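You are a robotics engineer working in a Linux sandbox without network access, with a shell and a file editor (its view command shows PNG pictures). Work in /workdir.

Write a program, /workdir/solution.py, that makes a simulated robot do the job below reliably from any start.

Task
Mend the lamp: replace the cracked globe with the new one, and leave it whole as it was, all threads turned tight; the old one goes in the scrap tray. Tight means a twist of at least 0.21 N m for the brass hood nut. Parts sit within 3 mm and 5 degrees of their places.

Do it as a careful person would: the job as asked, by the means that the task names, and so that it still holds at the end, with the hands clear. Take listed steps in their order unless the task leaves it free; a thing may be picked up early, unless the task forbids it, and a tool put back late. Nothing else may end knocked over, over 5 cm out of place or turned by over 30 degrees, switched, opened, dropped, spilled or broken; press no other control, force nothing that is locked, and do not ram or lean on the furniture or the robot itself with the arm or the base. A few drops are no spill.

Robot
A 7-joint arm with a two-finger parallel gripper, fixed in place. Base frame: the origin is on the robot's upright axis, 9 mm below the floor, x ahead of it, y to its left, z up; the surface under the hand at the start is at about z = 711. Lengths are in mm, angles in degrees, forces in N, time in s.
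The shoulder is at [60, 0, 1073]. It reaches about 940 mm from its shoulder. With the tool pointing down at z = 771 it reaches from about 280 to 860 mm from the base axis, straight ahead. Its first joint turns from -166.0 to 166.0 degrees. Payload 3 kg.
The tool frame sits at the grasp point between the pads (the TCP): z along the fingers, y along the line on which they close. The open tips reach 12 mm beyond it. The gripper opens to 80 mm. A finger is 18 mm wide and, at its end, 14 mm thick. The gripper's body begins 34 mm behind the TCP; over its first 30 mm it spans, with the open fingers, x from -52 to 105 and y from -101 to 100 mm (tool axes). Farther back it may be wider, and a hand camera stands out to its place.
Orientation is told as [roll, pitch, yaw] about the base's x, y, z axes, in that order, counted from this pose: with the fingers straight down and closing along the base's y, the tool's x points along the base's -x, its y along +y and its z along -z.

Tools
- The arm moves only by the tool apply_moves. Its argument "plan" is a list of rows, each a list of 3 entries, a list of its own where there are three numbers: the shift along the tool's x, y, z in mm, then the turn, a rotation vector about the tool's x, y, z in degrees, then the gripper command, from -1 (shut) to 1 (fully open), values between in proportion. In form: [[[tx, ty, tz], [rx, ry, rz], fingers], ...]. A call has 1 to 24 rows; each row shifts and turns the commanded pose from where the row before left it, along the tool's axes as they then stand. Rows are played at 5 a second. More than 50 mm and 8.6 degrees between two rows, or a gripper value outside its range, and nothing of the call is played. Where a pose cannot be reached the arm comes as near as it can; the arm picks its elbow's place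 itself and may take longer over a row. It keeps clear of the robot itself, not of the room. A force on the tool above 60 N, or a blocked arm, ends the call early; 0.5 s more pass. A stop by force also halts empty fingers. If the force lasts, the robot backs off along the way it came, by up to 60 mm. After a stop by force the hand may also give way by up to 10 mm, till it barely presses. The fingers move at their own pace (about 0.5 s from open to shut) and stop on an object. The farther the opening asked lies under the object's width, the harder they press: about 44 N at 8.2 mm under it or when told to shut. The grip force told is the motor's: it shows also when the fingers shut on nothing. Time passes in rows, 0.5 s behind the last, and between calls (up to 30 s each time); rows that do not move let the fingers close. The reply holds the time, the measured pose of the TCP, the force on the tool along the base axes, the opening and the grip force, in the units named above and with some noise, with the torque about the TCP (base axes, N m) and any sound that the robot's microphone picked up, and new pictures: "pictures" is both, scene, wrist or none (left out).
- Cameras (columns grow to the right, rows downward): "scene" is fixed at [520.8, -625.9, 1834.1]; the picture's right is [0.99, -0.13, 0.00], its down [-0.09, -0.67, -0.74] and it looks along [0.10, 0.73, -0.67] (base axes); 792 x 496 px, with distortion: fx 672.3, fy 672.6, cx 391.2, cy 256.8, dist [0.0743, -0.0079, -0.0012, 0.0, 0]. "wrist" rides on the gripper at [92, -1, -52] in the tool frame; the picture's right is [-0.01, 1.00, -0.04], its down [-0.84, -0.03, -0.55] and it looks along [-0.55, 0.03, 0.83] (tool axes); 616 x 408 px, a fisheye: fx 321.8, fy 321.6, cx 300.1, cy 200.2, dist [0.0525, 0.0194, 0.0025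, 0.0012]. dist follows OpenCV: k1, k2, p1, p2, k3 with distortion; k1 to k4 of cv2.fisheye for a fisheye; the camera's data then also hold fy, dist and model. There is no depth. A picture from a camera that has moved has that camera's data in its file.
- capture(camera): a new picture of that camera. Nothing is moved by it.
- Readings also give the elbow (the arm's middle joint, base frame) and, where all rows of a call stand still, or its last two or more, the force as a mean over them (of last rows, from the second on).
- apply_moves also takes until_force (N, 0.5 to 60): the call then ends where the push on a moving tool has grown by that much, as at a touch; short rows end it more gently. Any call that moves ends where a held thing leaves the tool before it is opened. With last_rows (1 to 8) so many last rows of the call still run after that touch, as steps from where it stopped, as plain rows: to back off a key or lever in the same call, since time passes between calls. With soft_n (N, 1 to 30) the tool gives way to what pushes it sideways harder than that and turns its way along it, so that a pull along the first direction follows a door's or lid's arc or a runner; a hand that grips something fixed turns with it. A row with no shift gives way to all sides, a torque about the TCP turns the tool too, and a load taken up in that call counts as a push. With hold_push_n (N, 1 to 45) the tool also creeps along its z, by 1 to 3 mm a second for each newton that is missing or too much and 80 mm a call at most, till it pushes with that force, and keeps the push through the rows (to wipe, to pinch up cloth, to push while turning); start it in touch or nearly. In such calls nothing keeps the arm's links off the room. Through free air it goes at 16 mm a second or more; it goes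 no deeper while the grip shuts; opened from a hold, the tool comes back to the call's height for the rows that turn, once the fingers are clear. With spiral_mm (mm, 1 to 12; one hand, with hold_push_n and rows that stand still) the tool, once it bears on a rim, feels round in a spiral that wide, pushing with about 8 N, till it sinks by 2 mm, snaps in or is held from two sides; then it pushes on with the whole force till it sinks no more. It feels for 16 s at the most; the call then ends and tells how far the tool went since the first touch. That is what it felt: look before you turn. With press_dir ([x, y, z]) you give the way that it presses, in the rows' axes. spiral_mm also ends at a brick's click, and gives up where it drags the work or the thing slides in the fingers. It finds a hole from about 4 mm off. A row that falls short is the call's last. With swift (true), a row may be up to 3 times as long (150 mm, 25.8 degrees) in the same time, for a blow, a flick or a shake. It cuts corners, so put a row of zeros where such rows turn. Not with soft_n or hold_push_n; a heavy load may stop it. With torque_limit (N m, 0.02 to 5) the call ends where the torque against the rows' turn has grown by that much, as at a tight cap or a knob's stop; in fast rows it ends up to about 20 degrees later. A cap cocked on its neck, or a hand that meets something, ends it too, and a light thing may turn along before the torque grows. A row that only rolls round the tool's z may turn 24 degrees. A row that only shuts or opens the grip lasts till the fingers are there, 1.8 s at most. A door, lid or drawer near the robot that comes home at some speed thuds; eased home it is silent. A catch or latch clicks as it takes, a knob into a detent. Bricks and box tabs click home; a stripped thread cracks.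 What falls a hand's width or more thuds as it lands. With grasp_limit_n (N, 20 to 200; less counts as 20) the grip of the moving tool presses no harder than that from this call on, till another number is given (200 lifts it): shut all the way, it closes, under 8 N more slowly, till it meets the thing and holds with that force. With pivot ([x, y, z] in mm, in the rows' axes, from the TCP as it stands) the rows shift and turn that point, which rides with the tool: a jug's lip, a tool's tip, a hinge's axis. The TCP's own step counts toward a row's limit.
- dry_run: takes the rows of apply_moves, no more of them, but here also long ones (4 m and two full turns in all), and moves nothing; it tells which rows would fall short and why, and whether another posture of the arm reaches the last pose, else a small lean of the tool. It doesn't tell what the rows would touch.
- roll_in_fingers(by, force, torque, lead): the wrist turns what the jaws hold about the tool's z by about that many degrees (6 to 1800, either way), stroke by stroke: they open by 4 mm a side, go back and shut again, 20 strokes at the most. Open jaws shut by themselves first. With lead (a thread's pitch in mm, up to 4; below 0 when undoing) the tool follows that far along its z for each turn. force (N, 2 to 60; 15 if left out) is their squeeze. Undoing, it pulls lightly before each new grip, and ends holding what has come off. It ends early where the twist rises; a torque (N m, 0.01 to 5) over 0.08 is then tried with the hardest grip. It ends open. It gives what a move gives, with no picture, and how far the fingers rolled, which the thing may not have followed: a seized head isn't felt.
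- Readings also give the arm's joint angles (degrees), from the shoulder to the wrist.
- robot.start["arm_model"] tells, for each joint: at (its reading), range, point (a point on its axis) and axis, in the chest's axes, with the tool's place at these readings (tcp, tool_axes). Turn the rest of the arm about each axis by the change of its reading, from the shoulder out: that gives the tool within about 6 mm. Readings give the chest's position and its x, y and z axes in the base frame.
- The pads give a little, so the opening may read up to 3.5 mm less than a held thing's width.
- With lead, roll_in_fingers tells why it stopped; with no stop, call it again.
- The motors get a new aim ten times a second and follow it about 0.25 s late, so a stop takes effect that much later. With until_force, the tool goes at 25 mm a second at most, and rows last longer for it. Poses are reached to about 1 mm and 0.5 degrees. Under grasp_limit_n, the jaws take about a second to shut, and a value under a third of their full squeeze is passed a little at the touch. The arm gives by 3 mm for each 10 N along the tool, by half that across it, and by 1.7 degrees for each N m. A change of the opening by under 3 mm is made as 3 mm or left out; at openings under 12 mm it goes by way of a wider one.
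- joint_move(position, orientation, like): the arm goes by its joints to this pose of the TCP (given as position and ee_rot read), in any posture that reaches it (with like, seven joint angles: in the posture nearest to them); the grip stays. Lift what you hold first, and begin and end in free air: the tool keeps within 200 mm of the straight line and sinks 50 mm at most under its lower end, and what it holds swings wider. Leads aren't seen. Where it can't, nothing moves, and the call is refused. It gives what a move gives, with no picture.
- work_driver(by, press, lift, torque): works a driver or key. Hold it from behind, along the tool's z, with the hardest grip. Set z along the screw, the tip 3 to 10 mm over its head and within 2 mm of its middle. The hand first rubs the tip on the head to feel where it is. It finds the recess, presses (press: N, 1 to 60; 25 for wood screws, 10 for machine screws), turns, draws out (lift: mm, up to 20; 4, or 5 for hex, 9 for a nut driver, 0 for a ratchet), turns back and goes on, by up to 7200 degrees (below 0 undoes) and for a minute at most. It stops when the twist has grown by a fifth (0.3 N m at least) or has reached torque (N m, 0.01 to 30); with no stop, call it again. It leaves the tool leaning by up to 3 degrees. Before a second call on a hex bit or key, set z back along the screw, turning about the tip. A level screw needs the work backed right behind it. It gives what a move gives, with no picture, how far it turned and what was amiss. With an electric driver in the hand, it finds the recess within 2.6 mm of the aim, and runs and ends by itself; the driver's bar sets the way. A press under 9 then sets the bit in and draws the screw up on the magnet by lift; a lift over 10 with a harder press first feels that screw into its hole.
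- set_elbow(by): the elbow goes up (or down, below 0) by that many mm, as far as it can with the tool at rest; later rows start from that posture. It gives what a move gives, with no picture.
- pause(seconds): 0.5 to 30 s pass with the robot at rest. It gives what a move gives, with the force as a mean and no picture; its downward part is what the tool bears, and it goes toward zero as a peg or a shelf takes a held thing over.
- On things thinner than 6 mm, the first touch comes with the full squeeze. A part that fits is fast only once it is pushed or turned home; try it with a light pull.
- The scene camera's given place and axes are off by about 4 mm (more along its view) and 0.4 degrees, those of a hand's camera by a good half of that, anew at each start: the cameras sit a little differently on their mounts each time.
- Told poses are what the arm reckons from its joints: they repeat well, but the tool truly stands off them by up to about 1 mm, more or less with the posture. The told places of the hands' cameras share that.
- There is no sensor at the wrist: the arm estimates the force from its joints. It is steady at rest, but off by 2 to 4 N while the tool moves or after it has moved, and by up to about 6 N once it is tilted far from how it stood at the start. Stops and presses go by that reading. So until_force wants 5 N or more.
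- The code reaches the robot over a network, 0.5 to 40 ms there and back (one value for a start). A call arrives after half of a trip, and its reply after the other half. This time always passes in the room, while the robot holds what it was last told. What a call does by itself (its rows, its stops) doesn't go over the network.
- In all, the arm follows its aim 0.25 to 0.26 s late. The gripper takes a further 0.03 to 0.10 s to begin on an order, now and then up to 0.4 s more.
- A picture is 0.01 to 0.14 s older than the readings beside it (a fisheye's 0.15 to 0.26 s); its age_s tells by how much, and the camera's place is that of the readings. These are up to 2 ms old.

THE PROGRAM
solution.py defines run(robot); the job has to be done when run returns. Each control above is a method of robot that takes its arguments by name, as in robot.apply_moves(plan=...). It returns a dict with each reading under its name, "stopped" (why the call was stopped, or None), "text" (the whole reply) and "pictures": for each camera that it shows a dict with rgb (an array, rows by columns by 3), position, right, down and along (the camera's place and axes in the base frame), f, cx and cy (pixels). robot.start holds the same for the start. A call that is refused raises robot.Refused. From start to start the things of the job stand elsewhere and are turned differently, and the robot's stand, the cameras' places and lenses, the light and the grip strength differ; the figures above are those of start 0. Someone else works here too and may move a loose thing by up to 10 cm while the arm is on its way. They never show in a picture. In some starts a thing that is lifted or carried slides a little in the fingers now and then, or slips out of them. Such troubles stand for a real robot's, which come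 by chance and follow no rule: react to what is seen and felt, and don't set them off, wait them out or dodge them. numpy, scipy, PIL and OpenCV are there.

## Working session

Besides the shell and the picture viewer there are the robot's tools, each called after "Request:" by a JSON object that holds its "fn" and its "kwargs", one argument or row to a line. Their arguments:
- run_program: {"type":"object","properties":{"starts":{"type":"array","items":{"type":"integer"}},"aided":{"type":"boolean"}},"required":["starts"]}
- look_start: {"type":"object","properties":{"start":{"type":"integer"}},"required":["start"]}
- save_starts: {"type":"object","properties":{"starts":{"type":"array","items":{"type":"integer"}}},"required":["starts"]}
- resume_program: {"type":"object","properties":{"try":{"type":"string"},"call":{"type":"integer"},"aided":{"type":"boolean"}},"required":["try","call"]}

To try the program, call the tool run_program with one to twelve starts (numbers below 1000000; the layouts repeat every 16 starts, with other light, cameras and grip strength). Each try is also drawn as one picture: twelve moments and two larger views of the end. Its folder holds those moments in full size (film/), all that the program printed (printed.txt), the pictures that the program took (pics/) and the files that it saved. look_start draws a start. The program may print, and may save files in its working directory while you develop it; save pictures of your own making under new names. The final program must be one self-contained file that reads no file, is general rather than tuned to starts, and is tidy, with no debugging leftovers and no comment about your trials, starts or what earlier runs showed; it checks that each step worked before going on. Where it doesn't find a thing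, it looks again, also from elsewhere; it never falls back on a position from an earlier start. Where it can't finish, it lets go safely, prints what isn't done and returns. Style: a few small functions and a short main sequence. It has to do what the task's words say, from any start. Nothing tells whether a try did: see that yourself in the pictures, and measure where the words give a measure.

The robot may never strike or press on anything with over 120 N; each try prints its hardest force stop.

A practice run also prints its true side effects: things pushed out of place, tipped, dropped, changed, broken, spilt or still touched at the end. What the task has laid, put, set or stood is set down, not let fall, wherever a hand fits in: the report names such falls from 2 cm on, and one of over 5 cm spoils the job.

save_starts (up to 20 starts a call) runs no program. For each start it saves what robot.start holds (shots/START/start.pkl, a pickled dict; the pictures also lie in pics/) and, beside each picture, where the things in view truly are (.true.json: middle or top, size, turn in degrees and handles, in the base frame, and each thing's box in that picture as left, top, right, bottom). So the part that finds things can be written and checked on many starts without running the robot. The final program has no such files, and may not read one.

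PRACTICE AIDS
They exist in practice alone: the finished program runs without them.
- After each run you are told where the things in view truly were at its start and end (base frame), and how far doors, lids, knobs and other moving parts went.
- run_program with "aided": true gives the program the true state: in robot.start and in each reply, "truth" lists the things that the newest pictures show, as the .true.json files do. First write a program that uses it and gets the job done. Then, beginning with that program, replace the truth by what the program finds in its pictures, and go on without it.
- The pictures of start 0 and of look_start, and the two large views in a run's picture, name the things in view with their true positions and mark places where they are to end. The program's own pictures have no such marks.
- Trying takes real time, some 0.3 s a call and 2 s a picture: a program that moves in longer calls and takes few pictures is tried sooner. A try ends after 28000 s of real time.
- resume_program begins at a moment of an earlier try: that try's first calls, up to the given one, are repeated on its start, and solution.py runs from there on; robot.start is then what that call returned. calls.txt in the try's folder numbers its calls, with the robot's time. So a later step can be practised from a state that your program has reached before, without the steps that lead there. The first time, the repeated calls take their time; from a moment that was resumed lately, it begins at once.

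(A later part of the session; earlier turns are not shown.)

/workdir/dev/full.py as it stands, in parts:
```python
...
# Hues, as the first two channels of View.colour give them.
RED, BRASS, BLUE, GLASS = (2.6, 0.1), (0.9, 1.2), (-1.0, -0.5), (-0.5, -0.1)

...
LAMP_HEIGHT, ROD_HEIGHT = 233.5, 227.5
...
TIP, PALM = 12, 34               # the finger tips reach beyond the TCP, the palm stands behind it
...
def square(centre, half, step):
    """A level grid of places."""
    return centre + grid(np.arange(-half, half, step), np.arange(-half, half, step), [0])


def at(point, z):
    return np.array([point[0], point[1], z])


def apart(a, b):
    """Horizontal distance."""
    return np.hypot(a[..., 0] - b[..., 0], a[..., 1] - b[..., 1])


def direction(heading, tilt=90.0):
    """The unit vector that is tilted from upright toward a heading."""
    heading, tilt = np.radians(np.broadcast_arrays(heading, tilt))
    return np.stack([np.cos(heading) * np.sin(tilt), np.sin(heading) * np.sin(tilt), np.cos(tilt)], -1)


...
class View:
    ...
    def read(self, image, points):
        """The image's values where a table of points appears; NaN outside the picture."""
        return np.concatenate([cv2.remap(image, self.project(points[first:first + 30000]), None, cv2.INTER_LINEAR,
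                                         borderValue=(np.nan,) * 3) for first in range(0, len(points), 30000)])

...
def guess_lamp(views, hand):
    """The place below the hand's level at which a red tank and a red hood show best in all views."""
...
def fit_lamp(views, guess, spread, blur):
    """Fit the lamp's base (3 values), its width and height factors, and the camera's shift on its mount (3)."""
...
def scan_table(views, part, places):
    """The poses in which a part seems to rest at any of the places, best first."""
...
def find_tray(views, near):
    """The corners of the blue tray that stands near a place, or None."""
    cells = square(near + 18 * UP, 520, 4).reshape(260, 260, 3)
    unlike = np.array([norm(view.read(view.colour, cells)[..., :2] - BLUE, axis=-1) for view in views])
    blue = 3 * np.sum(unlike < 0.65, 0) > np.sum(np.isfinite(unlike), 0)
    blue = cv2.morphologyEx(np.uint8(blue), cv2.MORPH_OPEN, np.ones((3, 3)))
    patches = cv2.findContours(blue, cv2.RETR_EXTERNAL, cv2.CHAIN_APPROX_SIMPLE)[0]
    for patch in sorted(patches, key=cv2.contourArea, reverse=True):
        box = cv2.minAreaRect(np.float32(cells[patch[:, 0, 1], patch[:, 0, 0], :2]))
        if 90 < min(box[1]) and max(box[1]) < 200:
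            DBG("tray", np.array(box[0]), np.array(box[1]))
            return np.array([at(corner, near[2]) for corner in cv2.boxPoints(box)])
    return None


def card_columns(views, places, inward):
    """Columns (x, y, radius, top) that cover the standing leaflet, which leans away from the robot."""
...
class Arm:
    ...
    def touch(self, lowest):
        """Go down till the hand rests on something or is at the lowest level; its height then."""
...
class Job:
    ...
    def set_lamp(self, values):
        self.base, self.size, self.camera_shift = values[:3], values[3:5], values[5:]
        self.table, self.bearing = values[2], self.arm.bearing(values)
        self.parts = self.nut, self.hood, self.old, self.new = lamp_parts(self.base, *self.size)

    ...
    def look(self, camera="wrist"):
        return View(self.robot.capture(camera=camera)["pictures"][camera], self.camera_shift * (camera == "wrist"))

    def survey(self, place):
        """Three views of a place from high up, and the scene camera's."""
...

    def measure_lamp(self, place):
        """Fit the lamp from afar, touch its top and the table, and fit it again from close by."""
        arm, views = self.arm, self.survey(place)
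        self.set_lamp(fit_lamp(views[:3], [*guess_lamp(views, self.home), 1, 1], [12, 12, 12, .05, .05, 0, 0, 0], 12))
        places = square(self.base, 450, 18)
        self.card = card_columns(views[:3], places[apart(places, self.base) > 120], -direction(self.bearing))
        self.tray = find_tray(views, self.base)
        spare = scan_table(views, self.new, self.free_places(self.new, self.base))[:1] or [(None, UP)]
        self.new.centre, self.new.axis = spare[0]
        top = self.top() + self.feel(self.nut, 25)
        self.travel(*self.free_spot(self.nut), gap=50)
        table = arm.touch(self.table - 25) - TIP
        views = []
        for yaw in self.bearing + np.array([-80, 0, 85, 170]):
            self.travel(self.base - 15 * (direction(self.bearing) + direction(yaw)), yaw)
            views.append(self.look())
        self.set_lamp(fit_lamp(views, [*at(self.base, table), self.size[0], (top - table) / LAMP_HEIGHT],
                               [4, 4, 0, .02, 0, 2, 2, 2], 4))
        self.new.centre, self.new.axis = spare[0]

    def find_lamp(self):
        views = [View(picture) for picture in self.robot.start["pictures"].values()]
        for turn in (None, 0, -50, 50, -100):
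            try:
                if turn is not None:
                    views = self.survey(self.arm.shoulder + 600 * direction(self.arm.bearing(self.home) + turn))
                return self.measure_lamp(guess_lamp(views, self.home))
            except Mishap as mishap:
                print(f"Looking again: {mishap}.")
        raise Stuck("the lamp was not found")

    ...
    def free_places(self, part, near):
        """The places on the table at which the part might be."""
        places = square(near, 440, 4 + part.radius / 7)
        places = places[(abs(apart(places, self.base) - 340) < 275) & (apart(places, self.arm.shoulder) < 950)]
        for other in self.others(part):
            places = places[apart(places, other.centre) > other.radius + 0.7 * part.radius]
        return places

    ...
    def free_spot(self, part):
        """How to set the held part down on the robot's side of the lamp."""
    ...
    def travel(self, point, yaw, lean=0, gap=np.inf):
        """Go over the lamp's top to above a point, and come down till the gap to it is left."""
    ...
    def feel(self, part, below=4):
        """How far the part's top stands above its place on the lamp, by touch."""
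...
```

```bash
        return self.arm.reading["wrist_torque"][2]

    def tighten(self):
        """Turn the nut in small steps with a firm grip; the twist that it bore, as a mean of the noisy readings."""
        self.regrip_nut(0, 110)
        idle = np.mean([self.twist() for _ in range(12)])
        self.arm.grip(0)
        twists = [self.twist() - idle for _ in range(6)]
        while len(twists) < 32 and np.mean(twists[-6:]) < TWIST_AIM:
            twists.append(self.twist() - idle)
        DBG("twists", idle, np.array(twists))
        self.let_go(self.nut)
        return np.mean(twists[len(twists) // 2:])

    def screw_on(self, nut):
        arm = self.arm
        self.lower_onto_lamp(nut, self.bearing + STROKE[1], THREAD_LENGTH)
        arm.lift(-2)
        arm.move(arm.aim, self.bearing + STROKE[0])
        arm.lift(1)
        if arm.comes_free():
            raise Mishap("its thread did not catch")
        proud = THREAD_LENGTH - STROKE_LEAD
        for _ in range(3):
            for level in np.arange(proud, -STROKE_LEAD, -STROKE_LEAD):
                self.regrip_nut(level, STROKE[1])
                arm.grip(0, LIGHT)
                arm.move(arm.aim, self.bearing + STROKE[0])
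            twist, proud = self.tighten(), self.feel(nut)
            if abs(proud) < 1.5 and twist > TWIST_LEAST:
                return
        raise Mishap("it does not run down") if abs(proud) >= 1.5 else Stuck(f"the nut bore only {twist:.2f} N m")

    # ------------------------------------------------------------ whole steps

    def bring(self, part, put):
        """Take a part and put it somewhere. After a mishap, or if it hangs askew, it is set down and taken anew."""
        self.robot.set_elbow(by=100)
        for _ in range(TRIES):
            try:
                if self.arm.held:
                    self.park(part)
                self.take(part)
                if self.plumb() or part is self.old:
                    return put(part)
            except Mishap as mishap:
                print(f"Trying the {part.name} again: {mishap}.")
                part.centre = None
                if not self.arm.held:
                    self.arm.grip(part.width + 20)
        raise Stuck(f"the {part.name} could not be put in its place")


def run(robot):
    job = Job(robot)
    try:
        job.find_lamp()
        job.bring(job.nut, job.park)
        job.bring(job.hood, job.park)
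        job.bring(job.old, job.scrap)
        job.bring(job.new, job.seat)
        job.bring(job.hood, job.seat)
        job.bring(job.nut, job.screw_on)
        print("The lamp is mended.")
    except Stuck as reason:
        print(f"Not done: {reason}.")
E
cat > dev/logwrap.py <<'E'


# ---- development only: logs every call, and keeps pictures with the truth ----
import pickle as _pickle, sys as _sys, time as _time, traceback as _tb
np.set_printoptions(precision=2, suppress=True, linewidth=400)
class _Log:
    def __init__(s, robot):
        s._r = robot; s.start = robot.start; s.Refused = robot.Refused; s.pics = []; s.n = 0; s.last = {}; s.lines = []; s.T = {}; s.hook = None
        s.lines.append('start' + s._keep(robot.start, 'start')); s.T0 = dict(s.T)
    def _keep(s, r, where):
        for c, p in (r.get('pictures') or {}).items():
            q = dict(p); q['png'] = cv2.imencode('.png', q.pop('rgb'))[1]
            s.pics.append(dict(pic=q, cam=c, n=s.n, where=where, truth=r.get('truth'), reading={k: r.get(k) for k in ('position', 'ee_rot', 'grip_width', 'grasp_force')}))
        out = ''
        for t in r.get('truth') or []:
            s.T[t['name']] = t
            k = t['name'] + ('' if 'centre' in t else ' top'); v = ([int(x) for x in t.get('centre', t.get('top'))], int(t['yaw']), t.get('tilt'))
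            if s.last.get(k) != v: out += f' |{k} {v}'
            s.last[k] = v
        return out
    def __getattr__(s, name):
        def f(**kw):
            fr = _sys._getframe(1); st = []
            while fr and len(st) < 12 and fr.f_code.co_name != 'run':
                st.append(fr.f_code.co_name); fr = fr.f_back
            where = '>'.join([x for x in st[::-1] if x not in ('play', '<genexpr>', '<listcomp>', 'bring', 'move', 'find_lamp')][-3:])
            if s.hook: s.hook(s, name, kw, st)
            r = getattr(s._r, name)(**kw); s.n += 1
            if 'position' in r: s.reading = r
            tr = s._keep(r, where)
            skip = ('time', 'position', 'ee_rot', 'ft_force', 'wrist_torque', 'grip_width', 'grasp_force', 'joint', 'elbow', 'chest', 'mean force')
            extra = [l[:200].split('; the commanded')[0].replace('the force on the tool changed by as much as was asked', 'touch') for l in r['text'].split('\n') if not l.startswith(skip)]
            opts = {k: v for k, v in kw.items() if k != 'plan'}
            if name == 'capture': s.lines.append(f"#{s.n} {where} pic{len(s.pics) - 1}{tr}")
            elif name == 'dry_run': s.lines.append(f"#{s.n} dry {r['text'][:100]}")
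            else: s.lines.append(f"#{s.n} {where} {opts or ''} t{r.get('time')} p{r.get('position')} {r.get('ee_rot')} F{r.get('ft_force')} Tz{(r.get('wrist_torque') or [0])[-1]} w{r.get('grip_width')}/{r.get('grasp_force')} {extra or ''}{tr} q{[int(q) for q in r.get('joint angles', [])]}")
            return r
        return f
_run = run
_print = print
def run(robot):
    global print, DBG
    log = _Log(robot); t0 = _time.time(); log.hook = globals().get('_hook')
    def print(*a):
        log.lines.append('>> ' + ' '.join(str(x) for x in a) + f' #{log.n}')
    def DBG(*a):
        log.lines.append('   ' + ' '.join(str(round(float(x), 2) if isinstance(x, (float, np.floating)) else x) for x in a))
    try:
        _run(log)
    except Exception:
        print(_tb.format_exc()[-700:]); raise
    finally:
        open('log.txt', 'w').write('\n'.join(log.lines) + '\n')
        _pickle.dump(log.pics, open('pics.pkl', 'wb'))
        _print([l[3:] for l in log.lines if l.startswith('>>')][-6:], 'real', round(_time.time() - t0))
E
cat > dev/t16.py <<'E'
import sys,time,pickle; import data; from data import load,RUNS,lamp_truth; import full; from full import *
np.set_printoptions(precision=2,suppress=True,linewidth=200)
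L=[]; full.DBG=lambda *a:L.append(a)
for r in RUNS:
    d=load(r); base,sxy,sz=lamp_truth(d); V=[View(e['pic']) for e in d[2:5]]+[View(e['pic']) for e in d[:2] if e['cam']=='scene']
    t=time.time(); g=guess_lamp(V,base+UP*450); p=fit_lamp(V[:3],[*g,1,1],[12,12,12,.05,.05,0,0,0],12); sc=L[-1][2:]
    tr=find_tray(V,p[:3]); T=[e['T']['scrap tray'] for e in d[:6] if 'scrap tray' in e['T']][-1]
    h=[v.read(v.colour,np.array(T['top'])[None,None])[0,0,:2] for v in V]
    print(r,(g-base).round(),p[:3]-base,p[3:5]-[sxy,sz],np.array(sc),'tray',None if tr is None else ((tr.mean(0)-T['top'])[:2].round(),(np.sort(L[-1][2])-np.sort(T['size'])).round()),h[1],h[3],round(time.time()-t,1))
E
cd dev; python3 t16.py
```

```text
007_start1 [-10.   2. -20.] [-0.25 -1.99 -4.  ] [-0.01 -0.01] [0.6  0.92] tray (array([ 1., -1.]), array([33., 19.])) [-0.78 -0.33] [-0.99 -0.3 ] 0.5
007_start5 [-9. -7.  0.] [ 2.09  2.76 -5.65] [-0. -0.] [0.57 0.84] tray (array([ 0., 18.]), array([27., 33.])) [-0.74 -0.29] [-0.92 -0.22] 0.5
007_start8 [ -4.   4. -10.] [-0.87 -0.4  -2.71] [0.   0.01] [0.6  0.91] tray (array([4., 7.]), array([26., 36.])) [-1.01 -0.23] [-0.91 -0.23] 0.5
007_start10 [  2.   5. -30.] [ 0.24 -2.94 -2.74] [-0.02 -0.01] [0.55 0.91] tray (array([3., 2.]), array([19., 16.])) [-0.67 -0.29] [-0.66 -0.37] 0.5
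008_start2 [ -4.  -7. -10.] [  9.16  -1.85 -10.56] [0.01 0.02] [0.61 0.92] tray (array([13.,  6.]), array([25., 24.])) [-0.62 -0.27] [-0.6  -0.21] 0.5
008_start3 [ -7.   0. -10.] [-0.83  0.08 17.78] [-0.02 -0.09] [0.53 0.85] tray (array([ -3., -11.]), array([28., 21.])) [-0.7  -0.31] [-0.64 -0.38] 0.5
008_start6 [ -2.   0. -30.] [  5.97   4.31 -11.95] [0.01 0.02] [0.59 0.92] tray (array([ 1., 15.]), array([24., 27.])) [-0.74 -0.26] [-0.93 -0.24] 0.5
008_start15 [ -5. -10. -10.] [-0.42 -2.59  4.39] [-0.01 -0.02] [0.56 0.78] tray (array([1., 1.]), array([14., 17.])) [-0.59 -0.3 ] [-0.5  -0.32] 0.5Traceback (most recent call last):
  File "/workdir/dev/t16.py", line 8, in <module>
    h=[v.read(v.colour,np.array(T['top'])[None,None])[0,0,:2] for v in V]
                                ~^^^^^^^
KeyError: 'top'
```

```bash
cd /workdir/dev; sed -i 's/(-1.0, -0.5), (-0.5, -0.1)/(-0.9, -0.35), (-0.5, -0.1)/; s/unlike < 0.65/unlike < 0.55/' full.py; sed -i "s/    h=\[v.read/    T.setdefault('top',T.get('centre')); T['size']=T['size'][:2]; h=[v.read/" t16.py; python3 t16.py | cut -c1-200
```

```text
007_start1 [-10.   2. -20.] [-0.25 -1.99 -4.  ] [-0.01 -0.01] [0.6  0.92] tray (array([ 0., -2.]), array([33., 19.])) [-0.78 -0.33] [-0.99 -0.3 ] 0.5
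007_start5 [-9. -7.  0.] [ 2.09  2.76 -5.65] [-0. -0.] [0.57 0.84] tray (array([ 1., 16.]), array([27., 37.])) [-0.74 -0.29] [-0.92 -0.22] 0.5
007_start8 [ -4.   4. -10.] [-0.87 -0.4  -2.71] [0.   0.01] [0.6  0.91] tray (array([2., 7.]), array([29., 36.])) [-1.01 -0.23] [-0.91 -0.23] 0.5
007_start10 [  2.   5. -30.] [ 0.24 -2.94 -2.74] [-0.02 -0.01] [0.55 0.91] tray (array([3., 1.]), array([24., 17.])) [-0.67 -0.29] [-0.66 -0.37] 0.5
008_start2 [ -4.  -7. -10.] [  9.16  -1.85 -10.56] [0.01 0.02] [0.61 0.92] tray (array([13.,  6.]), array([25., 24.])) [-0.62 -0.27] [-0.6  -0.21] 0.5
008_start3 [ -7.   0. -10.] [-0.83  0.08 17.78] [-0.02 -0.09] [0.53 0.85] tray (array([ -3., -11.]), array([28., 22.])) [-0.7  -0.31] [-0.64 -0.38] 0.5
008_start6 [ -2.   0. -30.] [  5.97   4.31 -11.95] [0.01 0.02] [0.59 0.92] tray (array([ 2., 14.]), array([24., 31.])) [-0.74 -0.26] [-0.93 -0.24] 0.5
008_start15 [ -5. -10. -10.] [-0.42 -2.59  4.39] [-0.01 -0.02] [0.56 0.78] tray (array([1., 1.]), array([14., 18.])) [-0.59 -0.3 ] [-0.5  -0.32] 0.5
011_start4 [ -9.   2. -10.] [0.82 2.48 1.06] [-0.   -0.01] [0.47 0.72] tray (array([-1.,  7.]), array([12., 13.])) [-0.81 -0.33] [-0.91 -0.27] 0.5
011_start7 [ -6.  12. -10.] [  7.47  -2.21 -13.48] [0.01 0.02] [0.62 0.92] tray (array([ 9., 10.]), array([10., 20.])) [-0.73 -0.25] [-0.93 -0.26] 0.5
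011_start9 [-8. -8. 10.] [-2.51  0.81  2.05] [-0.01 -0.02] [0.49 0.68] tray (array([-6.,  8.]), array([ 9., 23.])) [-0.77 -0.23] [-0.76 -0.26] 0.5
011_start11 [ -6.  -5. -10.] [-1.13 -5.36  4.44] [-0.02 -0.01] [0.6  0.93] tray (array([2., 2.]), array([10.,  8.])) [-0.7  -0.25] [-0.81 -0.28] 0.5
011_start12 [-13.   0.  10.] [ 1.49  3.74 -8.59] [-0.01  0.02] [0.5  0.72] tray (array([ 7., 14.]), array([17., 24.])) [-0.87 -0.28] [-0.8  -0.15] 0.5
011_start13 [-11.  -5.  10.] [ -2.02   0.28 -11.72] [-0.06  0.04] [0.41 0.6 ] tray (array([ 3., 14.]), array([13., 17.])) [-0.75 -0.26] [-0.68 -0.2 ] 0.5
011_start14 [  5.  -3. -20.] [-0.44  1.19 -3.14] [-0.01 -0.01] [0.53 0.72] tray (array([7., 2.]), array([10.,  4.])) [-0.64 -0.29] [-0.6  -0.29] 0.5
011_start24 [ -4.   4. -10.] [-1.59  0.1  -0.25] [-0.   -0.01] [0.63 0.95] tray (array([-1.,  5.]), array([11., 29.])) [-0.94 -0.33] [-0.09 -0.29] 0.5
```

```bash
cd /workdir; python3 - <<'E'
s=open('dev/full.py').read()
a=s.index('    def measure_lamp'); b=s.index('    def find_lamp')
s=s[:a]+'''    def map_table(self, views):
        places = square(self.base, 450, 18)
        self.card = card_columns(views[:3], places[apart(places, self.base) > 120], -direction(self.bearing))
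        self.tray = find_tray(views, self.base)
        for pose in scan_table(views, self.new, self.free_places(self.new, self.base))[:1]:
            self.new.centre, self.new.axis = pose

    def measure_lamp(self, place):
        """Fit the lamp from afar and from all round, then once more with its top and the table found by touch."""
        far, near = self.survey(place), []
        self.set_lamp(fit_lamp(far[:3], [*guess_lamp(far, self.home), 1, 1], [12, 12, 12, .05, .05, 0, 0, 0], 12))
        for yaw in self.bearing + np.array([-80, 170, 85, 0]):
            self.travel(self.base - 15 * (direction(self.bearing) + direction(yaw)), yaw)
            near.append(self.look())
        self.set_lamp(fit_lamp(near, [*self.base, *self.size], [6, 6, 0, .03, .02, 2, 2, 2], 8))
        self.map_table(far)
        top = self.top() + self.feel(self.nut, 25)
        self.travel(*self.free_spot(self.nut), gap=50)
        table = self.arm.touch(self.table - 25) - TIP
        self.set_lamp(fit_lamp(near, [*at(self.base, table), self.size[0], (top - table) / LAMP_HEIGHT],
                               [3, 3, 0, .02, 0, 2, 2, 2], 5))
        self.map_table(far)

'''+s[b:]
open('dev/full.py','w').write(s)
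E
cat dev/full.py dev/logwrap.py > solution.py
```

```text
(no output)
```

Request:
{"fn": "run_program", "kwargs": {
  "starts": [8,10,15,6],
  "aided": true
}}

```text
start 8: the program ran to its end; ended at 328 s after 218 calls; force stops 0; side effects: none; picture: runs/014_start8/film.png
truly, at the start (base frame, mm): new globe middle [476.0, 528.0, 683.0], turned -24.0 degrees; lamp hood middle [384.0, 376.0, 849.0], turned -44.0 degrees; brass hood nut middle [384.0, 376.0, 871.0], turned -44.0 degrees; cracked globe middle [384.0, 376.0, 806.0], turned -44.0 degrees; scrap tray top [302.0, 611.0, 651.0], turned -73.0 degrees
truly, at the end (base frame, mm): new globe middle [476.0, 528.0, 683.0], turned -24.0 degrees; lamp hood middle [452.0, 177.0, 660.0], turned -70.0 degrees; brass hood nut middle [178.0, 416.0, 655.0], turned 42.0 degrees; cracked globe middle [306.0, 617.0, 687.0], turned -25.0 degrees; scrap tray top [302.0, 611.0, 651.0], turned -73.0 degrees
['Trying the new globe again: the arm stopped: out of reach. #209', 'Trying the new globe again: the arm stopped: out of reach. #211', 'Trying the new globe again: the arm stopped: out of reach. #213', 'Trying the new globe again: the arm stopped: out of reach. #215', 'Trying the new globe again: the arm stopped: out of reach. #217', 'Not done: the new globe could not be put in its place. #218'] real 304

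start 10: the program ran to its end; ended at 769 s after 516 calls; force stops 0; side effects: none; picture: runs/014_start10/film.png
truly, at the start (base frame, mm): new globe middle [578.0, 514.0, 713.0], turned -90.0 degrees; lamp hood middle [538.0, 635.0, 862.0], turned -39.0 degrees; brass hood nut middle [538.0, 635.0, 882.0], turned -39.0 degrees; cracked globe middle [538.0, 635.0, 823.0], turned -39.0 degrees; scrap tray top [320.0, 723.0, 684.0], turned 12.0 degrees
truly, at the end (base frame, mm): new globe middle [539.0, 635.0, 823.0], turned -91.0 degrees; lamp hood middle [539.0, 635.0, 862.0], turned -46.0 degrees; brass hood nut middle [538.0, 635.0, 882.0], turned 61.0 degrees; cracked globe middle [324.0, 725.0, 716.0], turned -28.0 degrees; scrap tray top [320.0, 723.0, 684.0], turned 12.0 degrees; scrap tray middle [320.0, 723.0, 697.0], turned 12.0 degrees; leaflet middle [868.0, 636.0, 800.0], turned -55.0 degrees
['Trying the nut again: it does not come off the rod. #205', 'Trying the new globe again: it slipped out of the fingers. #296', 'The lamp is mended. #516'] real 678

start 15: the program ran to its end; ended at 514 s after 342 calls; force stops 0; side effects: none; picture: runs/014_start15/film.png
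truly, at the start (base frame, mm): new globe middle [756.0, 265.0, 709.0], turned -14.0 degrees; lamp hood middle [685.0, 370.0, 880.0], turned -48.0 degrees; brass hood nut middle [685.0, 370.0, 902.0], turned -48.0 degrees; cracked globe middle [685.0, 370.0, 835.0], turned -48.0 degrees; scrap tray top [413.0, 465.0, 676.0], turned -57.0 degrees
truly, at the end (base frame, mm): new globe middle [756.0, 265.0, 709.0], turned -14.0 degrees; lamp hood middle [615.0, 172.0, 685.0], turned -59.0 degrees; brass hood nut middle [547.0, 287.0, 681.0], turned -110.0 degrees; cracked globe middle [414.0, 467.0, 713.0], turned -26.0 degrees; scrap tray top [413.0, 465.0, 676.0], turned -57.0 degrees
['Trying the nut again: it does not come off the rod. #206', 'Not done: the new globe is nowhere within sight and reach. #342'] real 470

start 6: the program ran to its end; ended at 707 s after 457 calls; force stops 0; side effects: none; picture: runs/014_start6/film.png
truly, at the start (base frame, mm): new globe middle [755.0, 238.0, 688.0], turned 147.0 degrees; lamp hood middle [662.0, 340.0, 838.0], turned -57.0 degrees; brass hood nut middle [662.0, 340.0, 857.0], turned -57.0 degrees; cracked globe middle [662.0, 340.0, 799.0], turned -57.0 degrees; scrap tray top [478.0, 604.0, 659.0], turned -65.0 degrees
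truly, at the end (base frame, mm): new globe middle [663.0, 340.0, 799.0], turned 88.0 degrees; lamp hood middle [663.0, 340.0, 838.0], turned -56.0 degrees; brass hood nut middle [662.0, 340.0, 857.0], turned 29.0 degrees; cracked globe middle [480.0, 606.0, 692.0], turned -30.0 degrees; scrap tray top [478.0, 604.0, 659.0], turned -65.0 degrees; leaflet middle [965.0, 348.0, 779.0], turned -63.0 degrees; scrap tray middle [478.0, 604.0, 671.0], turned -65.0 degrees
['Trying the nut again: it does not come off the rod. #207', 'The lamp is mended. #457'] real 609
```

```bash
cd /workdir; cat > dev/lg.sh <<'E'
#!/bin/bash
# lg.sh run from to
awk -v a=$2 -v b=$3 '/^#/{n=substr($1,2)+0} n>=a && n<=b' /workdir/runs/$1/log.txt | sed -e "s/{'grasp_limit_n': \([0-9]*\)}/g\1/; s/{'until_force': \([0-9.]*\)}/uf\1/; s/ t[0-9.]* p/ /; s/stopped in row/row/; s/, /,/g; s/brass hood //; s/lamp hood/hood/" | cut -c1-${4:-230}
E
dev/lg.sh 014_start6 1 62 170
```

```text
#1 measure_lamp>survey  [272.1,489.1,1137.1] [0.0,0.0,0.0] F[0.0,-0.1,-0.1] Tz-0.01 w79.9/0.0  q[66,-4,0,114,0,70,66]
#2 measure_lamp>survey  [485.6,241.2,1137.5] [0.2,-0.2,29.6] F[0.1,-0.6,0.5] Tz0.04 w79.9/0.1  q[51,-13,-19,122,-4,69,3]
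#3 measure_lamp>survey>look pic2
#4 measure_lamp>survey  [396.9,398.6,1137.1] [0.0,-0.2,29.4] F[0.0,-0.7,-0.4] Tz0.09 w79.9/0.0  q[60,-7,-10,116,-1,69,21]
#5 measure_lamp>survey>look pic3
#6 measure_lamp>survey  [574.2,83.9,1137.0] [0.0,0.1,29.6] F[-0.1,-0.6,0.1] Tz-0.02 w79.9/0.0  q[44,-8,-33,116,-4,70,-16]
#7 measure_lamp>survey>look pic4
#8 measure_lamp>survey>look pic5
   lamp [667.28 344.69 644.59   0.97   0.89   0.     0.     0.  ] 0.55 0.88
#9 measure_lamp>travel>rise  [574.4,84.4,903.5] [-0.1,0.1,29.6] F[-0.3,-1.5,0.7] Tz0.14 w79.9/0.0  q[44,12,-34,132,11,37,-28]
#10 measure_lamp>travel  [644.3,349.2,903.6] [-0.2,-0.2,-51.0] F[-0.1,-1.2,0.6] Tz0.14 w79.9/0.0  |leaflet ([965,348,779],-63,0) |scrap tray ([478,604,671],-65,0) q[60,39
#11 measure_lamp>look pic6
#12 measure_lamp>travel  [662.3,343.8,903.7] [-0.1,0.0,137.1] F[0.4,-1.4,0.3] Tz0.09 w79.9/0.1  q[32,35,-3,92,2,52,-108]
#13 measure_lamp>travel  [668.8,342.2,904.1] [0.2,0.2,-160.2] F[-0.4,0.4,0.4] Tz0.01 w79.9/0.0  q[21,36,9,90,-7,52,-166]
#14 measure_lamp>look pic7
#15 measure_lamp>travel  [661.3,324.0,903.2] [-0.1,-0.3,114.3] F[-0.3,-0.1,-0.1] Tz-0.08 w79.9/0.0  q[34,34,-7,95,5,50,-89]
#16 measure_lamp>look pic8
#17 measure_lamp>travel  [641.5,330.0,903.3] [-0.2,0.2,29.0] F[-0.4,-0.6,-0.1] Tz0.03 w79.9/0.0  q[49,33,-22,98,15,50,-8]
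#18 measure_lamp>look pic9
   lamp [663.16 340.18 644.59   1.02   0.94  -1.16  -2.61  -8.61] 0.5 0.85
   tray [480.14 610.37] [134.6  138.46]
   fit new globe [762.48 240.45 678.91] [ 0. -0.  1.] [0.13 0.03 0.05 0.06 0.05] [0.81]
   fit new globe [521.44 601.44 671.02] [ 0.41 -0.91  0.  ] [0.09 0.19 0.2  0.25 0.17] [0.37]
   fit new globe [446.59 563.86 671.02] [ 0.46 -0.89  0.  ] [0.12 0.17 0.12 0.12 0.17] [0.43]
   fit new globe [1014.69  145.87  671.02] [-0.99  0.14  0.  ] [0.13 0.16 0.19 0.19 0.16] [0.37]
   fit new globe [603.95 327.61 671.02] [-0.25  0.97  0.  ] [0.09 0.07 0.11 0.09 0.09] [-0.02]
#19 feel>travel>rise  [641.5,329.6,913.8] [-0.2,0.1,29.3] F[0.3,-0.4,-0.5] Tz0.01 w79.9/0.1  q[49,33,-22,98,15,51,-8]
#20 measure_lamp>feel>travel  [663.4,340.8,913.8] [-0.2,0.3,29.3] F[0.7,-0.8,0.5] Tz0.05 w79.9/0.0  q[47,37,-21,91,15,54,-8]
#21 measure_lamp>feel>grip g200 [663.6,340.3,913.7] [0.2,0.0,29.3] F[1.0,-1.0,0.3] Tz0.1 w13.3/0.0  q[47,36,-21,91,16,54,-9]
#22 measure_lamp>feel>touch uf6 [664.0,340.2,877.0] [0.2,0.1,29.3] F[-1.2,-0.6,2.1] Tz0.02 w13.3/0.1 ['row 15: touch'] q[46,40,-20,92,16,51,-9]
#23 feel>touch>lift  [664.0,340.2,876.9] [0.2,0.0,29.3] F[-2.0,-0.7,5.5] Tz0.03 w13.3/0.0  q[46,40,-20,92,16,50,-9]
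#24 measure_lamp>feel>touch  [664.0,340.2,877.0] [0.2,0.1,29.3] F[0.0,0.2,0.9] Tz0.04 w13.3/0.1  q[46,40,-20,92,16,51,-9]
   feel nut 0.74
#25 measure_lamp>feel>rise  [663.6,340.1,914.6] [0.2,0.0,29.3] F[0.0,-0.7,-0.3] Tz0.02 w13.3/0.1  q[46,36,-20,91,15,54,-8]
   choose [(17,array([480.24,237.02,661.59]),29,np.float64(0.0),77)]
#26 dry every row is in reach
#27 measure_lamp>travel  [480.1,237.9,913.6] [0.2,-0.1,29.3] F[0.4,0.3,0.6] Tz0.0 w13.3/0.0  q[53,4,-24,140,3,35,-2]
#28 measure_lamp>travel  [481.0,237.1,711.3] [0.2,0.1,29.3] F[0.4,-1.1,-0.1] Tz0.1 w13.3/0.1  q[42,36,-8,133,26,11,-20]
#29 measure_lamp>touch uf6 [480.8,237.0,667.7] [0.2,0.0,29.3] F[-0.6,-1.0,1.1] Tz0.12 w13.3/0.0 ['row 17: touch'] q[39,43,-4,130,27,7,-21]
#30 measure_lamp>touch>lift  [480.7,237.1,667.7] [0.0,0.0,29.2] F[-2.7,-2.2,8.7] Tz0.13 w13.4/0.6  q[39,43,-5,130,27,7,-21]
#31 measure_lamp>touch  [480.7,237.1,667.7] [0.1,0.0,29.2] F[-0.3,-1.2,0.8] Tz0.11 w13.3/0.2  q[39,43,-4,130,27,7,-21]
   lamp [662.77 340.03 655.7    0.97   0.9   -1.6   -0.26  -2.69] 0.5 0.83
   tray [480.   599.67] [131.46 140.4 ]
   fit new globe [757.79 240.14 688.4 ] [ 0. -0.  1.] [0.12 0.06 0.06 0.07 0.07] [0.77]
   fit new globe [513.52 580.64 680.87] [ 0.6 -0.8  0. ] [0.09 0.2  0.15 0.2  0.2 ] [0.28]
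   fit new globe [1001.78  145.51  680.87] [-0.97  0.24  0.  ] [0.13 0.15 0.18 0.18 0.18] [0.39]
   fit new globe [448.09 550.93 680.87] [ 0.4  -0.92  0.  ] [0.11 0.16 0.11 0.11 0.16] [0.47]
   fit new globe [828.17 478.45 680.87] [-0.98 -0.18  0.  ] [0.04 0.12 0.18 0.18 0.19] [0.28]
#32  {'by': 100} [480.7,237.1,667.7] [0.1,0.0,29.2] F[-0.2,-1.2,0.6] Tz0.11 w13.3/0.0 ['out of reach,approached as far as the arm can: row 1'] q[39,43,-4,130,27,7,-21]
#33 take>travel>rise  [480.1,237.1,914.9] [0.1,0.0,29.2] F[-1.2,-0.4,0.2] Tz0.11 w13.3/0.0  q[54,3,-24,140,2,36,-1]
#34 take>travel  [663.5,339.6,914.5] [0.1,0.2,29.2] F[0.2,-1.5,-0.3] Tz0.01 w13.3/0.0  q[46,36,-21,91,15,54,-8]
#35 take>grip g200 [663.3,339.7,914.6] [0.1,0.2,29.2] F[0.0,-1.5,-0.2] Tz0.04 w45.4/0.1  q[46,36,-21,91,15,54,-8]
#36 take uf12 [663.5,339.9,863.5] [0.1,0.2,29.2] F[0.2,-0.8,-0.6] Tz0.05 w45.4/0.0  q[45,41,-19,92,16,49,-9]
#37 unscrew>regrip_nut>grip g200 [663.6,339.9,863.6] [0.1,0.2,29.2] F[0.1,-0.7,-0.7] Tz0.04 w41.3/0.1  q[45,41,-19,92,16,49,-9]
#38 take>unscrew>regrip_nut  [663.6,340.0,863.6] [0.1,0.2,29.2] F[0.1,-0.7,-0.6] Tz0.04 w41.3/0.1  q[45,41,-19,92,16,49,-9]
#39 take>unscrew>regrip_nut  [663.2,339.9,864.1] [0.0,0.1,-30.9] F[0.5,0.5,0.6] Tz0.09 w41.3/0.0  q[54,43,-30,91,26,51,45]
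#40 take>unscrew>grip g200 [663.2,339.6,863.8] [0.0,0.1,-31.0] F[1.6,-0.7,0.3] Tz0.03 w23.2/36.0  q[54,43,-30,91,26,51,45]
#41 take>unscrew  [661.5,340.1,864.4] [0.1,0.0,169.4] F[-5.7,-0.7,1.4] Tz0.1 w23.2/36.4  |nut ([662,340,858],144,0) q[25,39,4,93,-4,48,-137]
#42 take>unscrew>comes_free  [661.5,340.2,864.4] [0.0,-0.1,169.4] F[-2.4,1.2,-5.7] Tz0.08 w23.2/36.3  q[25,39,4,93,-4,48,-137]
#43 take>unscrew>comes_free  [661.5,340.2,864.4] [0.0,-0.1,169.4] F[-5.2,-0.4,1.3] Tz0.08 w23.2/36.1  q[25,39,5,93,-4,48,-137]
#44 unscrew>regrip_nut>grip g200 [661.4,340.2,864.3] [0.0,-0.1,169.6] F[0.1,-0.8,0.6] Tz0.07 w41.3/0.0  q[25,39,5,93,-4,48,-137]
#45 take>unscrew>regrip_nut  [663.6,339.2,864.3] [0.0,-0.1,169.1] F[0.2,-0.5,0.8] Tz0.1 w41.3/0.1  q[25,39,4,92,-4,48,-137]
#46 take>unscrew>regrip_nut  [663.1,339.4,864.9] [0.0,0.0,-31.0] F[1.0,-0.8,0.5] Tz0.04 w41.3/0.2  q[54,43,-30,91,26,51,45]
#47 take>unscrew>grip g200 [663.0,339.3,864.7] [0.0,0.0,-30.9] F[0.5,-0.6,0.7] Tz0.02 w24.1/36.2  q[54,43,-30,91,26,51,45]
#48 take>unscrew  [661.5,340.1,865.1] [0.0,-0.1,169.8] F[-6.1,-1.4,2.0] Tz0.08 w24.1/35.4  |nut ([662,340,858],-15,0) q[24,39,5,93,-4,48,-137]
#49 take>unscrew>comes_free  [661.5,340.1,865.2] [0.0,-0.1,169.8] F[-4.4,-0.7,-4.9] Tz0.12 w24.1/36.1  q[24,39,5,93,-4,48,-137]
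#50 take>unscrew>comes_free  [661.5,340.1,865.1] [0.0,-0.1,169.8] F[-5.7,0.1,1.7] Tz0.1 w24.1/35.7  q[24,39,5,93,-4,48,-137]
#51 unscrew>regrip_nut>grip g200 [661.5,340.1,865.2] [0.0,-0.1,170.0] F[0.8,-0.6,-0.9] Tz0.11 w41.2/0.2  q[24,39,5,93,-4,48,-137]
#52 take>unscrew>regrip_nut  [663.0,340.2,865.3] [0.0,-0.1,169.1] F[0.3,-0.1,-0.9] Tz0.09 w41.2/0.0  q[24,39,5,92,-4,48,-137]
#53 take>unscrew>regrip_nut  [662.8,339.3,865.1] [0.0,0.0,-31.1] F[-0.1,-1.3,0.7] Tz0.08 w41.2/0.1  q[53,43,-29,92,25,51,45]
#54 take>unscrew>grip g200 [663.0,339.5,865.2] [-0.1,0.0,-30.9] F[0.0,-0.7,0.7] Tz0.09 w23.4/36.2  q[53,43,-29,91,25,51,45]
#55 take>unscrew  [661.5,340.0,865.5] [0.0,0.0,169.7] F[-4.8,0.2,1.3] Tz0.02 w23.4/36.0  |nut ([662,340,859],-175,0) q[24,39,6,93,-5,48,-137]
#56 take>unscrew>comes_free  [661.5,340.0,865.5] [0.0,0.0,169.7] F[-1.9,0.6,-5.2] Tz0.02 w23.4/35.9  q[24,39,6,93,-5,48,-137]
#57 take>unscrew>comes_free  [661.5,340.0,865.5] [0.0,0.0,169.7] F[-4.4,-1.0,0.9] Tz0.02 w23.4/35.7  q[24,39,6,93,-5,48,-137]
#58 unscrew>regrip_nut>grip g200 [661.4,340.0,865.5] [0.0,0.0,169.9] F[1.4,0.5,-0.1] Tz-0.02 w41.4/0.0  q[24,39,6,93,-5,48,-137]
#59 take>unscrew>regrip_nut  [663.6,340.2,865.3] [0.0,0.0,169.4] F[0.9,0.5,-0.2] Tz0.01 w41.4/0.0  q[24,39,6,92,-5,48,-136]
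#60 take>unscrew>regrip_nut  [662.9,339.9,865.1] [0.0,-0.1,-31.1] F[-0.7,-0.9,0.1] Tz0.04 w41.4/0.1  q[53,43,-29,91,25,51,46]
#61 take>unscrew>grip g200 [663.5,339.4,866.2] [-0.1,-0.1,-30.6] F[-0.5,-3.3,1.2] Tz0.02 w23.9/36.1  |nut ([662,340,859],-174,0) q[53,43,-29,91,24,51,45]
#62 take>unscrew  [660.8,340.3,866.5] [-0.1,-0.2,169.5] F[-8.0,-0.7,4.5] Tz0.04 w23.9/36.1  |nut ([662,340,859],26,0) q[22,39,8,93,-6,48,-136]
```

```bash
cd /workdir; dev/lg.sh 014_start8 203 210 330; echo; grep -E '^   ' runs/014_start15/log.txt | tail -42 | cut -c1-170 | head -22
```

```text
#203 feel>travel>rise  [-109.5,324.8,936.7] [0.5,0.0,92.6] F[-1.2,-0.6,-0.1] Tz0.08 w69.0/0.1 ["out of reach,approached as far as the arm can: row 1 (row 1: the arm would meet the robot's body; short by 8.0 mm and 1.0 degrees)"] q[163,-26,-50,159,-30,42,46]
>> Trying the new globe again: the arm stopped: out of reach. #203
#204 grip g200 [-109.5,324.8,936.7] [0.5,0.0,92.6] F[-1.2,-0.6,-0.2] Tz0.08 w69.0/0.0  q[163,-26,-50,159,-30,42,46]
#205 feel>travel>rise  [-109.5,324.8,936.7] [0.5,0.0,92.6] F[-1.1,-0.6,0.0] Tz0.08 w69.0/0.1 ["out of reach,approached as far as the arm can: row 1 (row 1: the arm would meet the robot's body; short by 8.0 mm and 1.0 degrees)"] q[163,-26,-50,159,-30,42,46]
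>> Trying the new globe again: the arm stopped: out of reach. #205
#206 grip g200 [-109.5,324.8,936.7] [0.5,0.0,92.6] F[-1.1,-0.5,-0.1] Tz0.08 w69.0/0.1  q[163,-26,-50,159,-30,42,46]
#207 feel>travel>rise  [-109.5,324.8,936.7] [0.5,0.0,92.6] F[-1.1,-0.5,-0.1] Tz0.08 w69.0/0.0 ["out of reach,approached as far as the arm can: row 1 (row 1: the arm would meet the robot's body; short by 8.0 mm and 1.0 degrees)"] q[163,-26,-50,159,-30,42,46]
>> Trying the new globe again: the arm stopped: out of reach. #207
#208 grip g200 [-109.5,324.8,936.7] [0.5,0.0,92.6] F[-1.1,-0.6,-0.2] Tz0.08 w69.0/0.1  q[163,-26,-50,159,-30,42,46]
#209 feel>travel>rise  [-109.5,324.8,936.7] [0.5,0.0,92.6] F[-1.1,-0.6,-0.2] Tz0.08 w69.0/0.0 ["out of reach,approached as far as the arm can: row 1 (row 1: the arm would meet the robot's body; short by 8.0 mm and 1.0 degrees)"] q[163,-26,-50,159,-30,42,46]
>> Trying the new globe again: the arm stopped: out of reach. #209
#210 grip g200 [-109.5,324.8,936.7] [0.5,0.0,92.6] F[-1.2,-0.6,-0.2] Tz0.08 w69.0/0.0  q[163,-26,-50,159,-30,42,46]

   fit cracked globe [394.95 423.74 700.72] [ 0.52 -0.85  0.  ] [0.09 0.09 0.18 0.19 0.24] [0.39]
   choose []
   feel new globe -7.55
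   fit new globe [758.41 262.38 709.63] [ 0. -0.  1.] [0.21 0.12 0.11 0.09 0.12] [0.85]
   fit new globe [396.13 418.77 696.72] [-0.53  0.85  0.  ] [0.16 0.17 0.23 0.24 0.23] [0.44]
   fit new globe [458.43 459.08 696.72] [ 0.68 -0.74  0.  ] [0.15 0.24 0.18 0.18 0.24] [0.38]
   fit new globe [669.55 341.39 696.72] [0.64 0.77 0.  ] [0.1  0.19 0.16 0.14 0.14] [0.47]
   fit new globe [621.65 399.94 696.72] [-0.28 -0.96  0.  ] [0.08 0.08 0.09 0.17 0.16] [0.09]
   choose []
   choose []
   choose []
   fit new globe [756.21 261.59 709.63] [ 0. -0.  1.] [0.19 0.07 0.12 0.12 0.12] [0.86]
   fit new globe [451.31 433.25 696.72] [0.81 0.59 0.  ] [0.15 0.23 0.23 0.15 0.16] [0.44]
   fit new globe [362.74 461.68 696.72] [ 0.43 -0.9   0.  ] [0.11 0.14 0.17 0.17 0.18] [0.4]
   fit new globe [417.   516.83 696.72] [-0.84 -0.54  0.  ] [0.04 0.15 0.15 0.16 0.16] [0.13]
   fit new globe [699.22 305.03 696.72] [-0.94 -0.33  0.  ] [0.08 0.07 0.16 0.16 0.16] [0.28]
   choose []
   choose []
   fit new globe [756.84 263.99 709.63] [0. 0. 1.] [0.14 0.04 0.07 0.07 0.05] [0.73]
   fit new globe [719.21 290.61 696.72] [-0.94  0.35  0.  ] [0.11 0.05 0.09 0.13 0.08] [0.06]
   fit new globe [472.96 453.74 709.63] [0. 0. 1.] [0.22 0.13 0.16 0.16 0.17] [0.53]
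   fit new globe [609.27 338.82 696.72] [0.15 0.99 0.  ] [0.09 0.13 0.11 0.07 0.12] [-0.15]
```

```bash
cd /workdir; dev/lg.sh 014_start6 102 122 150 | sed 's/take>unscrew>//; s/unscrew>//'; dev/lg.sh 014_start6 206 228 150 | sed 's/take>unscrew>//; s/unscrew>//' | grep -E 'feel nut|comes_free|unscrew'
```

```text
#102 regrip_nut  [663.3,340.2,869.2] [0.1,0.0,-31.0] F[-0.4,-0.8,0.4] Tz0.03 w41.2/0.0  q[50,41,-25,92,21,51,48]
#103 grip g200 [663.4,339.8,869.1] [0.1,0.0,-30.8] F[-0.9,-0.5,2.4] Tz0.0 w23.2/36.1  |nut ([663,340,862],-54,0) q[50,41,-25,92,21,50,47]
#104 take>unscrew  [661.9,340.2,869.3] [0.3,-0.2,169.4] F[-5.7,-1.9,4.3] Tz0.13 w23.2/36.3  |nut ([663,340,862],146,0) q[20,39,10,92,-9,49,-134]
#105 comes_free  [661.8,340.3,870.4] [0.3,-0.3,169.3] F[-4.0,-1.0,-0.4] Tz0.1 w23.2/36.1  |nut ([663,340,863],146,0) q[20,39,10,92,-8,49,
#106 comes_free  [661.9,340.2,869.2] [0.3,-0.2,169.4] F[-5.1,-0.7,3.8] Tz0.1 w23.2/35.8  |nut ([663,340,862],146,0) q[20,39,10,92,-9,49,-
#107 regrip_nut>grip g200 [661.8,340.0,869.2] [0.3,-0.2,169.5] F[-0.3,-1.1,0.6] Tz0.06 w41.3/0.0  |nut ([663,340,862],147,0) q[20,39,10,92,-9,
#108 regrip_nut  [662.7,340.3,869.2] [0.3,-0.2,169.5] F[-0.7,-1.1,0.4] Tz0.08 w41.3/0.0  q[20,39,10,92,-9,49,-134]
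#109 regrip_nut  [663.2,339.9,869.3] [0.1,0.1,-31.0] F[0.8,-0.6,-0.5] Tz0.12 w41.3/0.1  q[50,41,-25,92,21,51,48]
#110 grip g200 [663.0,339.8,869.2] [0.1,0.1,-30.8] F[0.3,-0.8,-0.3] Tz0.14 w24.1/35.9  q[50,41,-25,92,21,51,47]
#111 take>unscrew  [662.3,339.9,869.3] [0.2,-0.1,169.5] F[-3.5,0.7,-0.5] Tz0.16 w24.1/35.8  |nut ([663,340,862],-13,0) q[19,39,12,92,-10,49,-134]
#112 comes_free  [662.4,340.2,872.5] [0.2,-0.1,169.4] F[-3.3,-1.2,-1.3] Tz0.16 w24.1/35.6  |nut ([663,340,865],-13,0) q[19,39,12,92,-10,4
#113 comes_free  [662.4,340.0,869.3] [0.2,-0.1,169.4] F[-4.2,-0.5,0.0] Tz0.13 w24.2/36.0  |nut ([663,340,862],-13,1) q[19,39,12,92,-10,49
#114 regrip_nut>grip g200 [662.3,339.9,869.3] [0.2,-0.1,169.5] F[0.1,-0.3,0.0] Tz0.13 w41.2/0.0  |nut ([662,340,862],-10,0) q[19,39,12,92,-10,
#115 regrip_nut  [663.4,340.1,869.3] [0.2,-0.1,169.5] F[-0.3,-0.5,-0.1] Tz0.13 w41.2/0.1  q[19,39,12,92,-10,49,-134]
#116 regrip_nut  [662.8,339.3,869.6] [0.2,0.0,-31.1] F[-0.3,0.7,-0.5] Tz0.11 w41.2/0.1  q[48,41,-22,92,19,50,49]
#117 grip g200 [663.0,339.9,869.6] [0.2,0.0,-30.9] F[0.0,-0.1,0.2] Tz0.02 w23.1/35.7  |nut ([663,340,862],-10,0) q[49,41,-24,92,20,50,48]
#118 take>unscrew  [662.3,339.9,869.2] [0.2,0.0,169.5] F[-4.6,-0.4,1.0] Tz0.0 w23.1/36.0  |nut ([663,340,862],-170,0) q[18,39,12,92,-10,49,-133]
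#119 comes_free  [662.5,339.9,873.2] [0.2,-0.1,169.5] F[-4.0,-0.9,-0.9] Tz0.01 w23.1/35.8  |nut ([663,340,865],-170,0) q[18,39,12,92,-10,
#120 comes_free  [662.4,340.1,869.6] [0.2,-0.1,169.5] F[-4.4,-0.6,0.8] Tz0.02 w23.1/36.7  |nut ([663,340,862],-170,0) q[18,39,12,92,-10,4
#121 regrip_nut>grip g200 [663.5,340.1,869.6] [0.2,-0.1,169.0] F[-0.6,-0.2,0.7] Tz-0.02 w41.2/0.0  q[19,39,12,92,-10,49,-133]
#122 regrip_nut  [663.6,340.1,869.5] [0.2,-0.1,169.0] F[-0.6,-0.1,0.8] Tz-0.02 w41.2/0.2  q[19,39,12,92,-10,49,-133]
#206 comes_free  [662.6,340.3,872.3] [0.1,-0.1,169.7] F[-4.7,-1.6,-0.4] Tz0.06 w23.9/35.8  |nut ([663,340,866],-155,0) q[14,39,17,92,-14,
#207 comes_free  [662.6,339.9,868.7] [0.1,-0.1,169.6] F[-4.9,-0.9,0.1] Tz0.12 w23.9/35.7  |nut ([663,340,862],-155,0) q[14,40,17,92,-15,4
   feel nut 4.4
#223 take>unscrew  [661.8,340.1,869.2] [0.1,0.0,169.7] F[-3.5,2.0,0.7] Tz0.0 w23.7/36.0  |nut ([663,340,862],45,0) q[12,40,20,92,-17,50,-130]
#224 comes_free  [662.0,339.8,872.4] [0.2,0.0,169.7] F[-2.2,0.3,0.2] Tz0.02 w23.8/35.6  |nut ([663,340,865],45,0) q[12,40,20,92,-17,50,-1
#225 comes_free  [663.4,339.8,875.5] [0.2,0.1,169.3] F[1.0,-0.7,-1.0] Tz-0.02 w23.8/35.8  |nut ([665,340,868],45,0) q[12,40,20,92,-17,50,
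```

```bash
cd /workdir; dev/lg.sh 014_start8 150 203 150 | grep -E '^   (choose|fit)|dry|>>' | head -24
```

```text
#150 dry every row is in reach
   fit cracked globe [304.75 616.42 686.95] [0. 0. 1.] [0.44 0.16 0.16 0.32 0.1 ] [0.83]
   fit cracked globe [291.99 565.12 675.32] [0.96 0.29 0.  ] [0.15 0.25 0.22 0.24 0.22] [0.54]
   fit cracked globe [291.99 565.12 675.32] [0.96 0.29 0.  ] [0.15 0.25 0.22 0.24 0.22] [0.54]
   fit cracked globe [291.99 565.12 675.32] [0.96 0.29 0.  ] [0.15 0.25 0.22 0.24 0.22] [0.54]
   fit cracked globe [291.99 565.12 675.32] [0.96 0.29 0.  ] [0.15 0.25 0.22 0.24 0.22] [0.54]
   fit new globe [477.63 533.25 682.95] [0. 0. 1.] [0.13 0.07 0.07 0.09 0.09] [0.81]
   fit new globe [345.74 597.1  671.32] [ 0.34 -0.94  0.  ] [0.17 0.09 0.19 0.19 0.21] [0.48]
   fit new globe [243.34 629.9  671.32] [0.95 0.3  0.  ] [0.14 0.2  0.17 0.16 0.16] [0.02]
   fit new globe [401.96 291.75 671.32] [-0.74  0.67  0.  ] [0.08 0.15 0.18 0.16 0.18] [0.06]
   fit new globe [838.38  97.04 671.32] [-1.   0.1  0. ] [0.1  0.18 0.18 0.17 0.17] [0.22]
   choose []
   choose []
   fit new globe [474.98 528.04 682.95] [0. 0. 1.] [0.15 0.06 0.06 0.06 0.09] [0.84]
   fit new globe [342.48 594.95 671.32] [ 0.3  -0.95  0.  ] [0.15 0.27 0.21 0.22 0.25] [0.47]
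   fit new globe [265.45 646.28 671.32] [-0.95 -0.31  0.  ] [0.15 0.22 0.22 0.24 0.2 ] [0.56]
   fit new globe [407.54 308.49 671.32] [-1.   0.1  0. ] [0.1  0.15 0.17 0.17 0.19] [0.12]
   fit new globe [398.25 450.78 671.32] [-0.98 -0.2   0.  ] [0.06 0.13 0.13 0.15 0.15] [0.23]
   choose []
   choose []
   choose []
   fit new globe [477.01 531.62 682.95] [0. 0. 1.] [0.16 0.05 0.05 0.06 0.06] [0.82]
   fit new globe [347.65 592.51 671.32] [-0.31  0.95  0.  ] [0.16 0.23 0.26 0.26 0.24] [0.57]
   fit new globe [261.97 613.02 671.32] [ 0.34 -0.94  0.  ] [0.12 0.22 0.23 0.23 0.24] [0.43]
```

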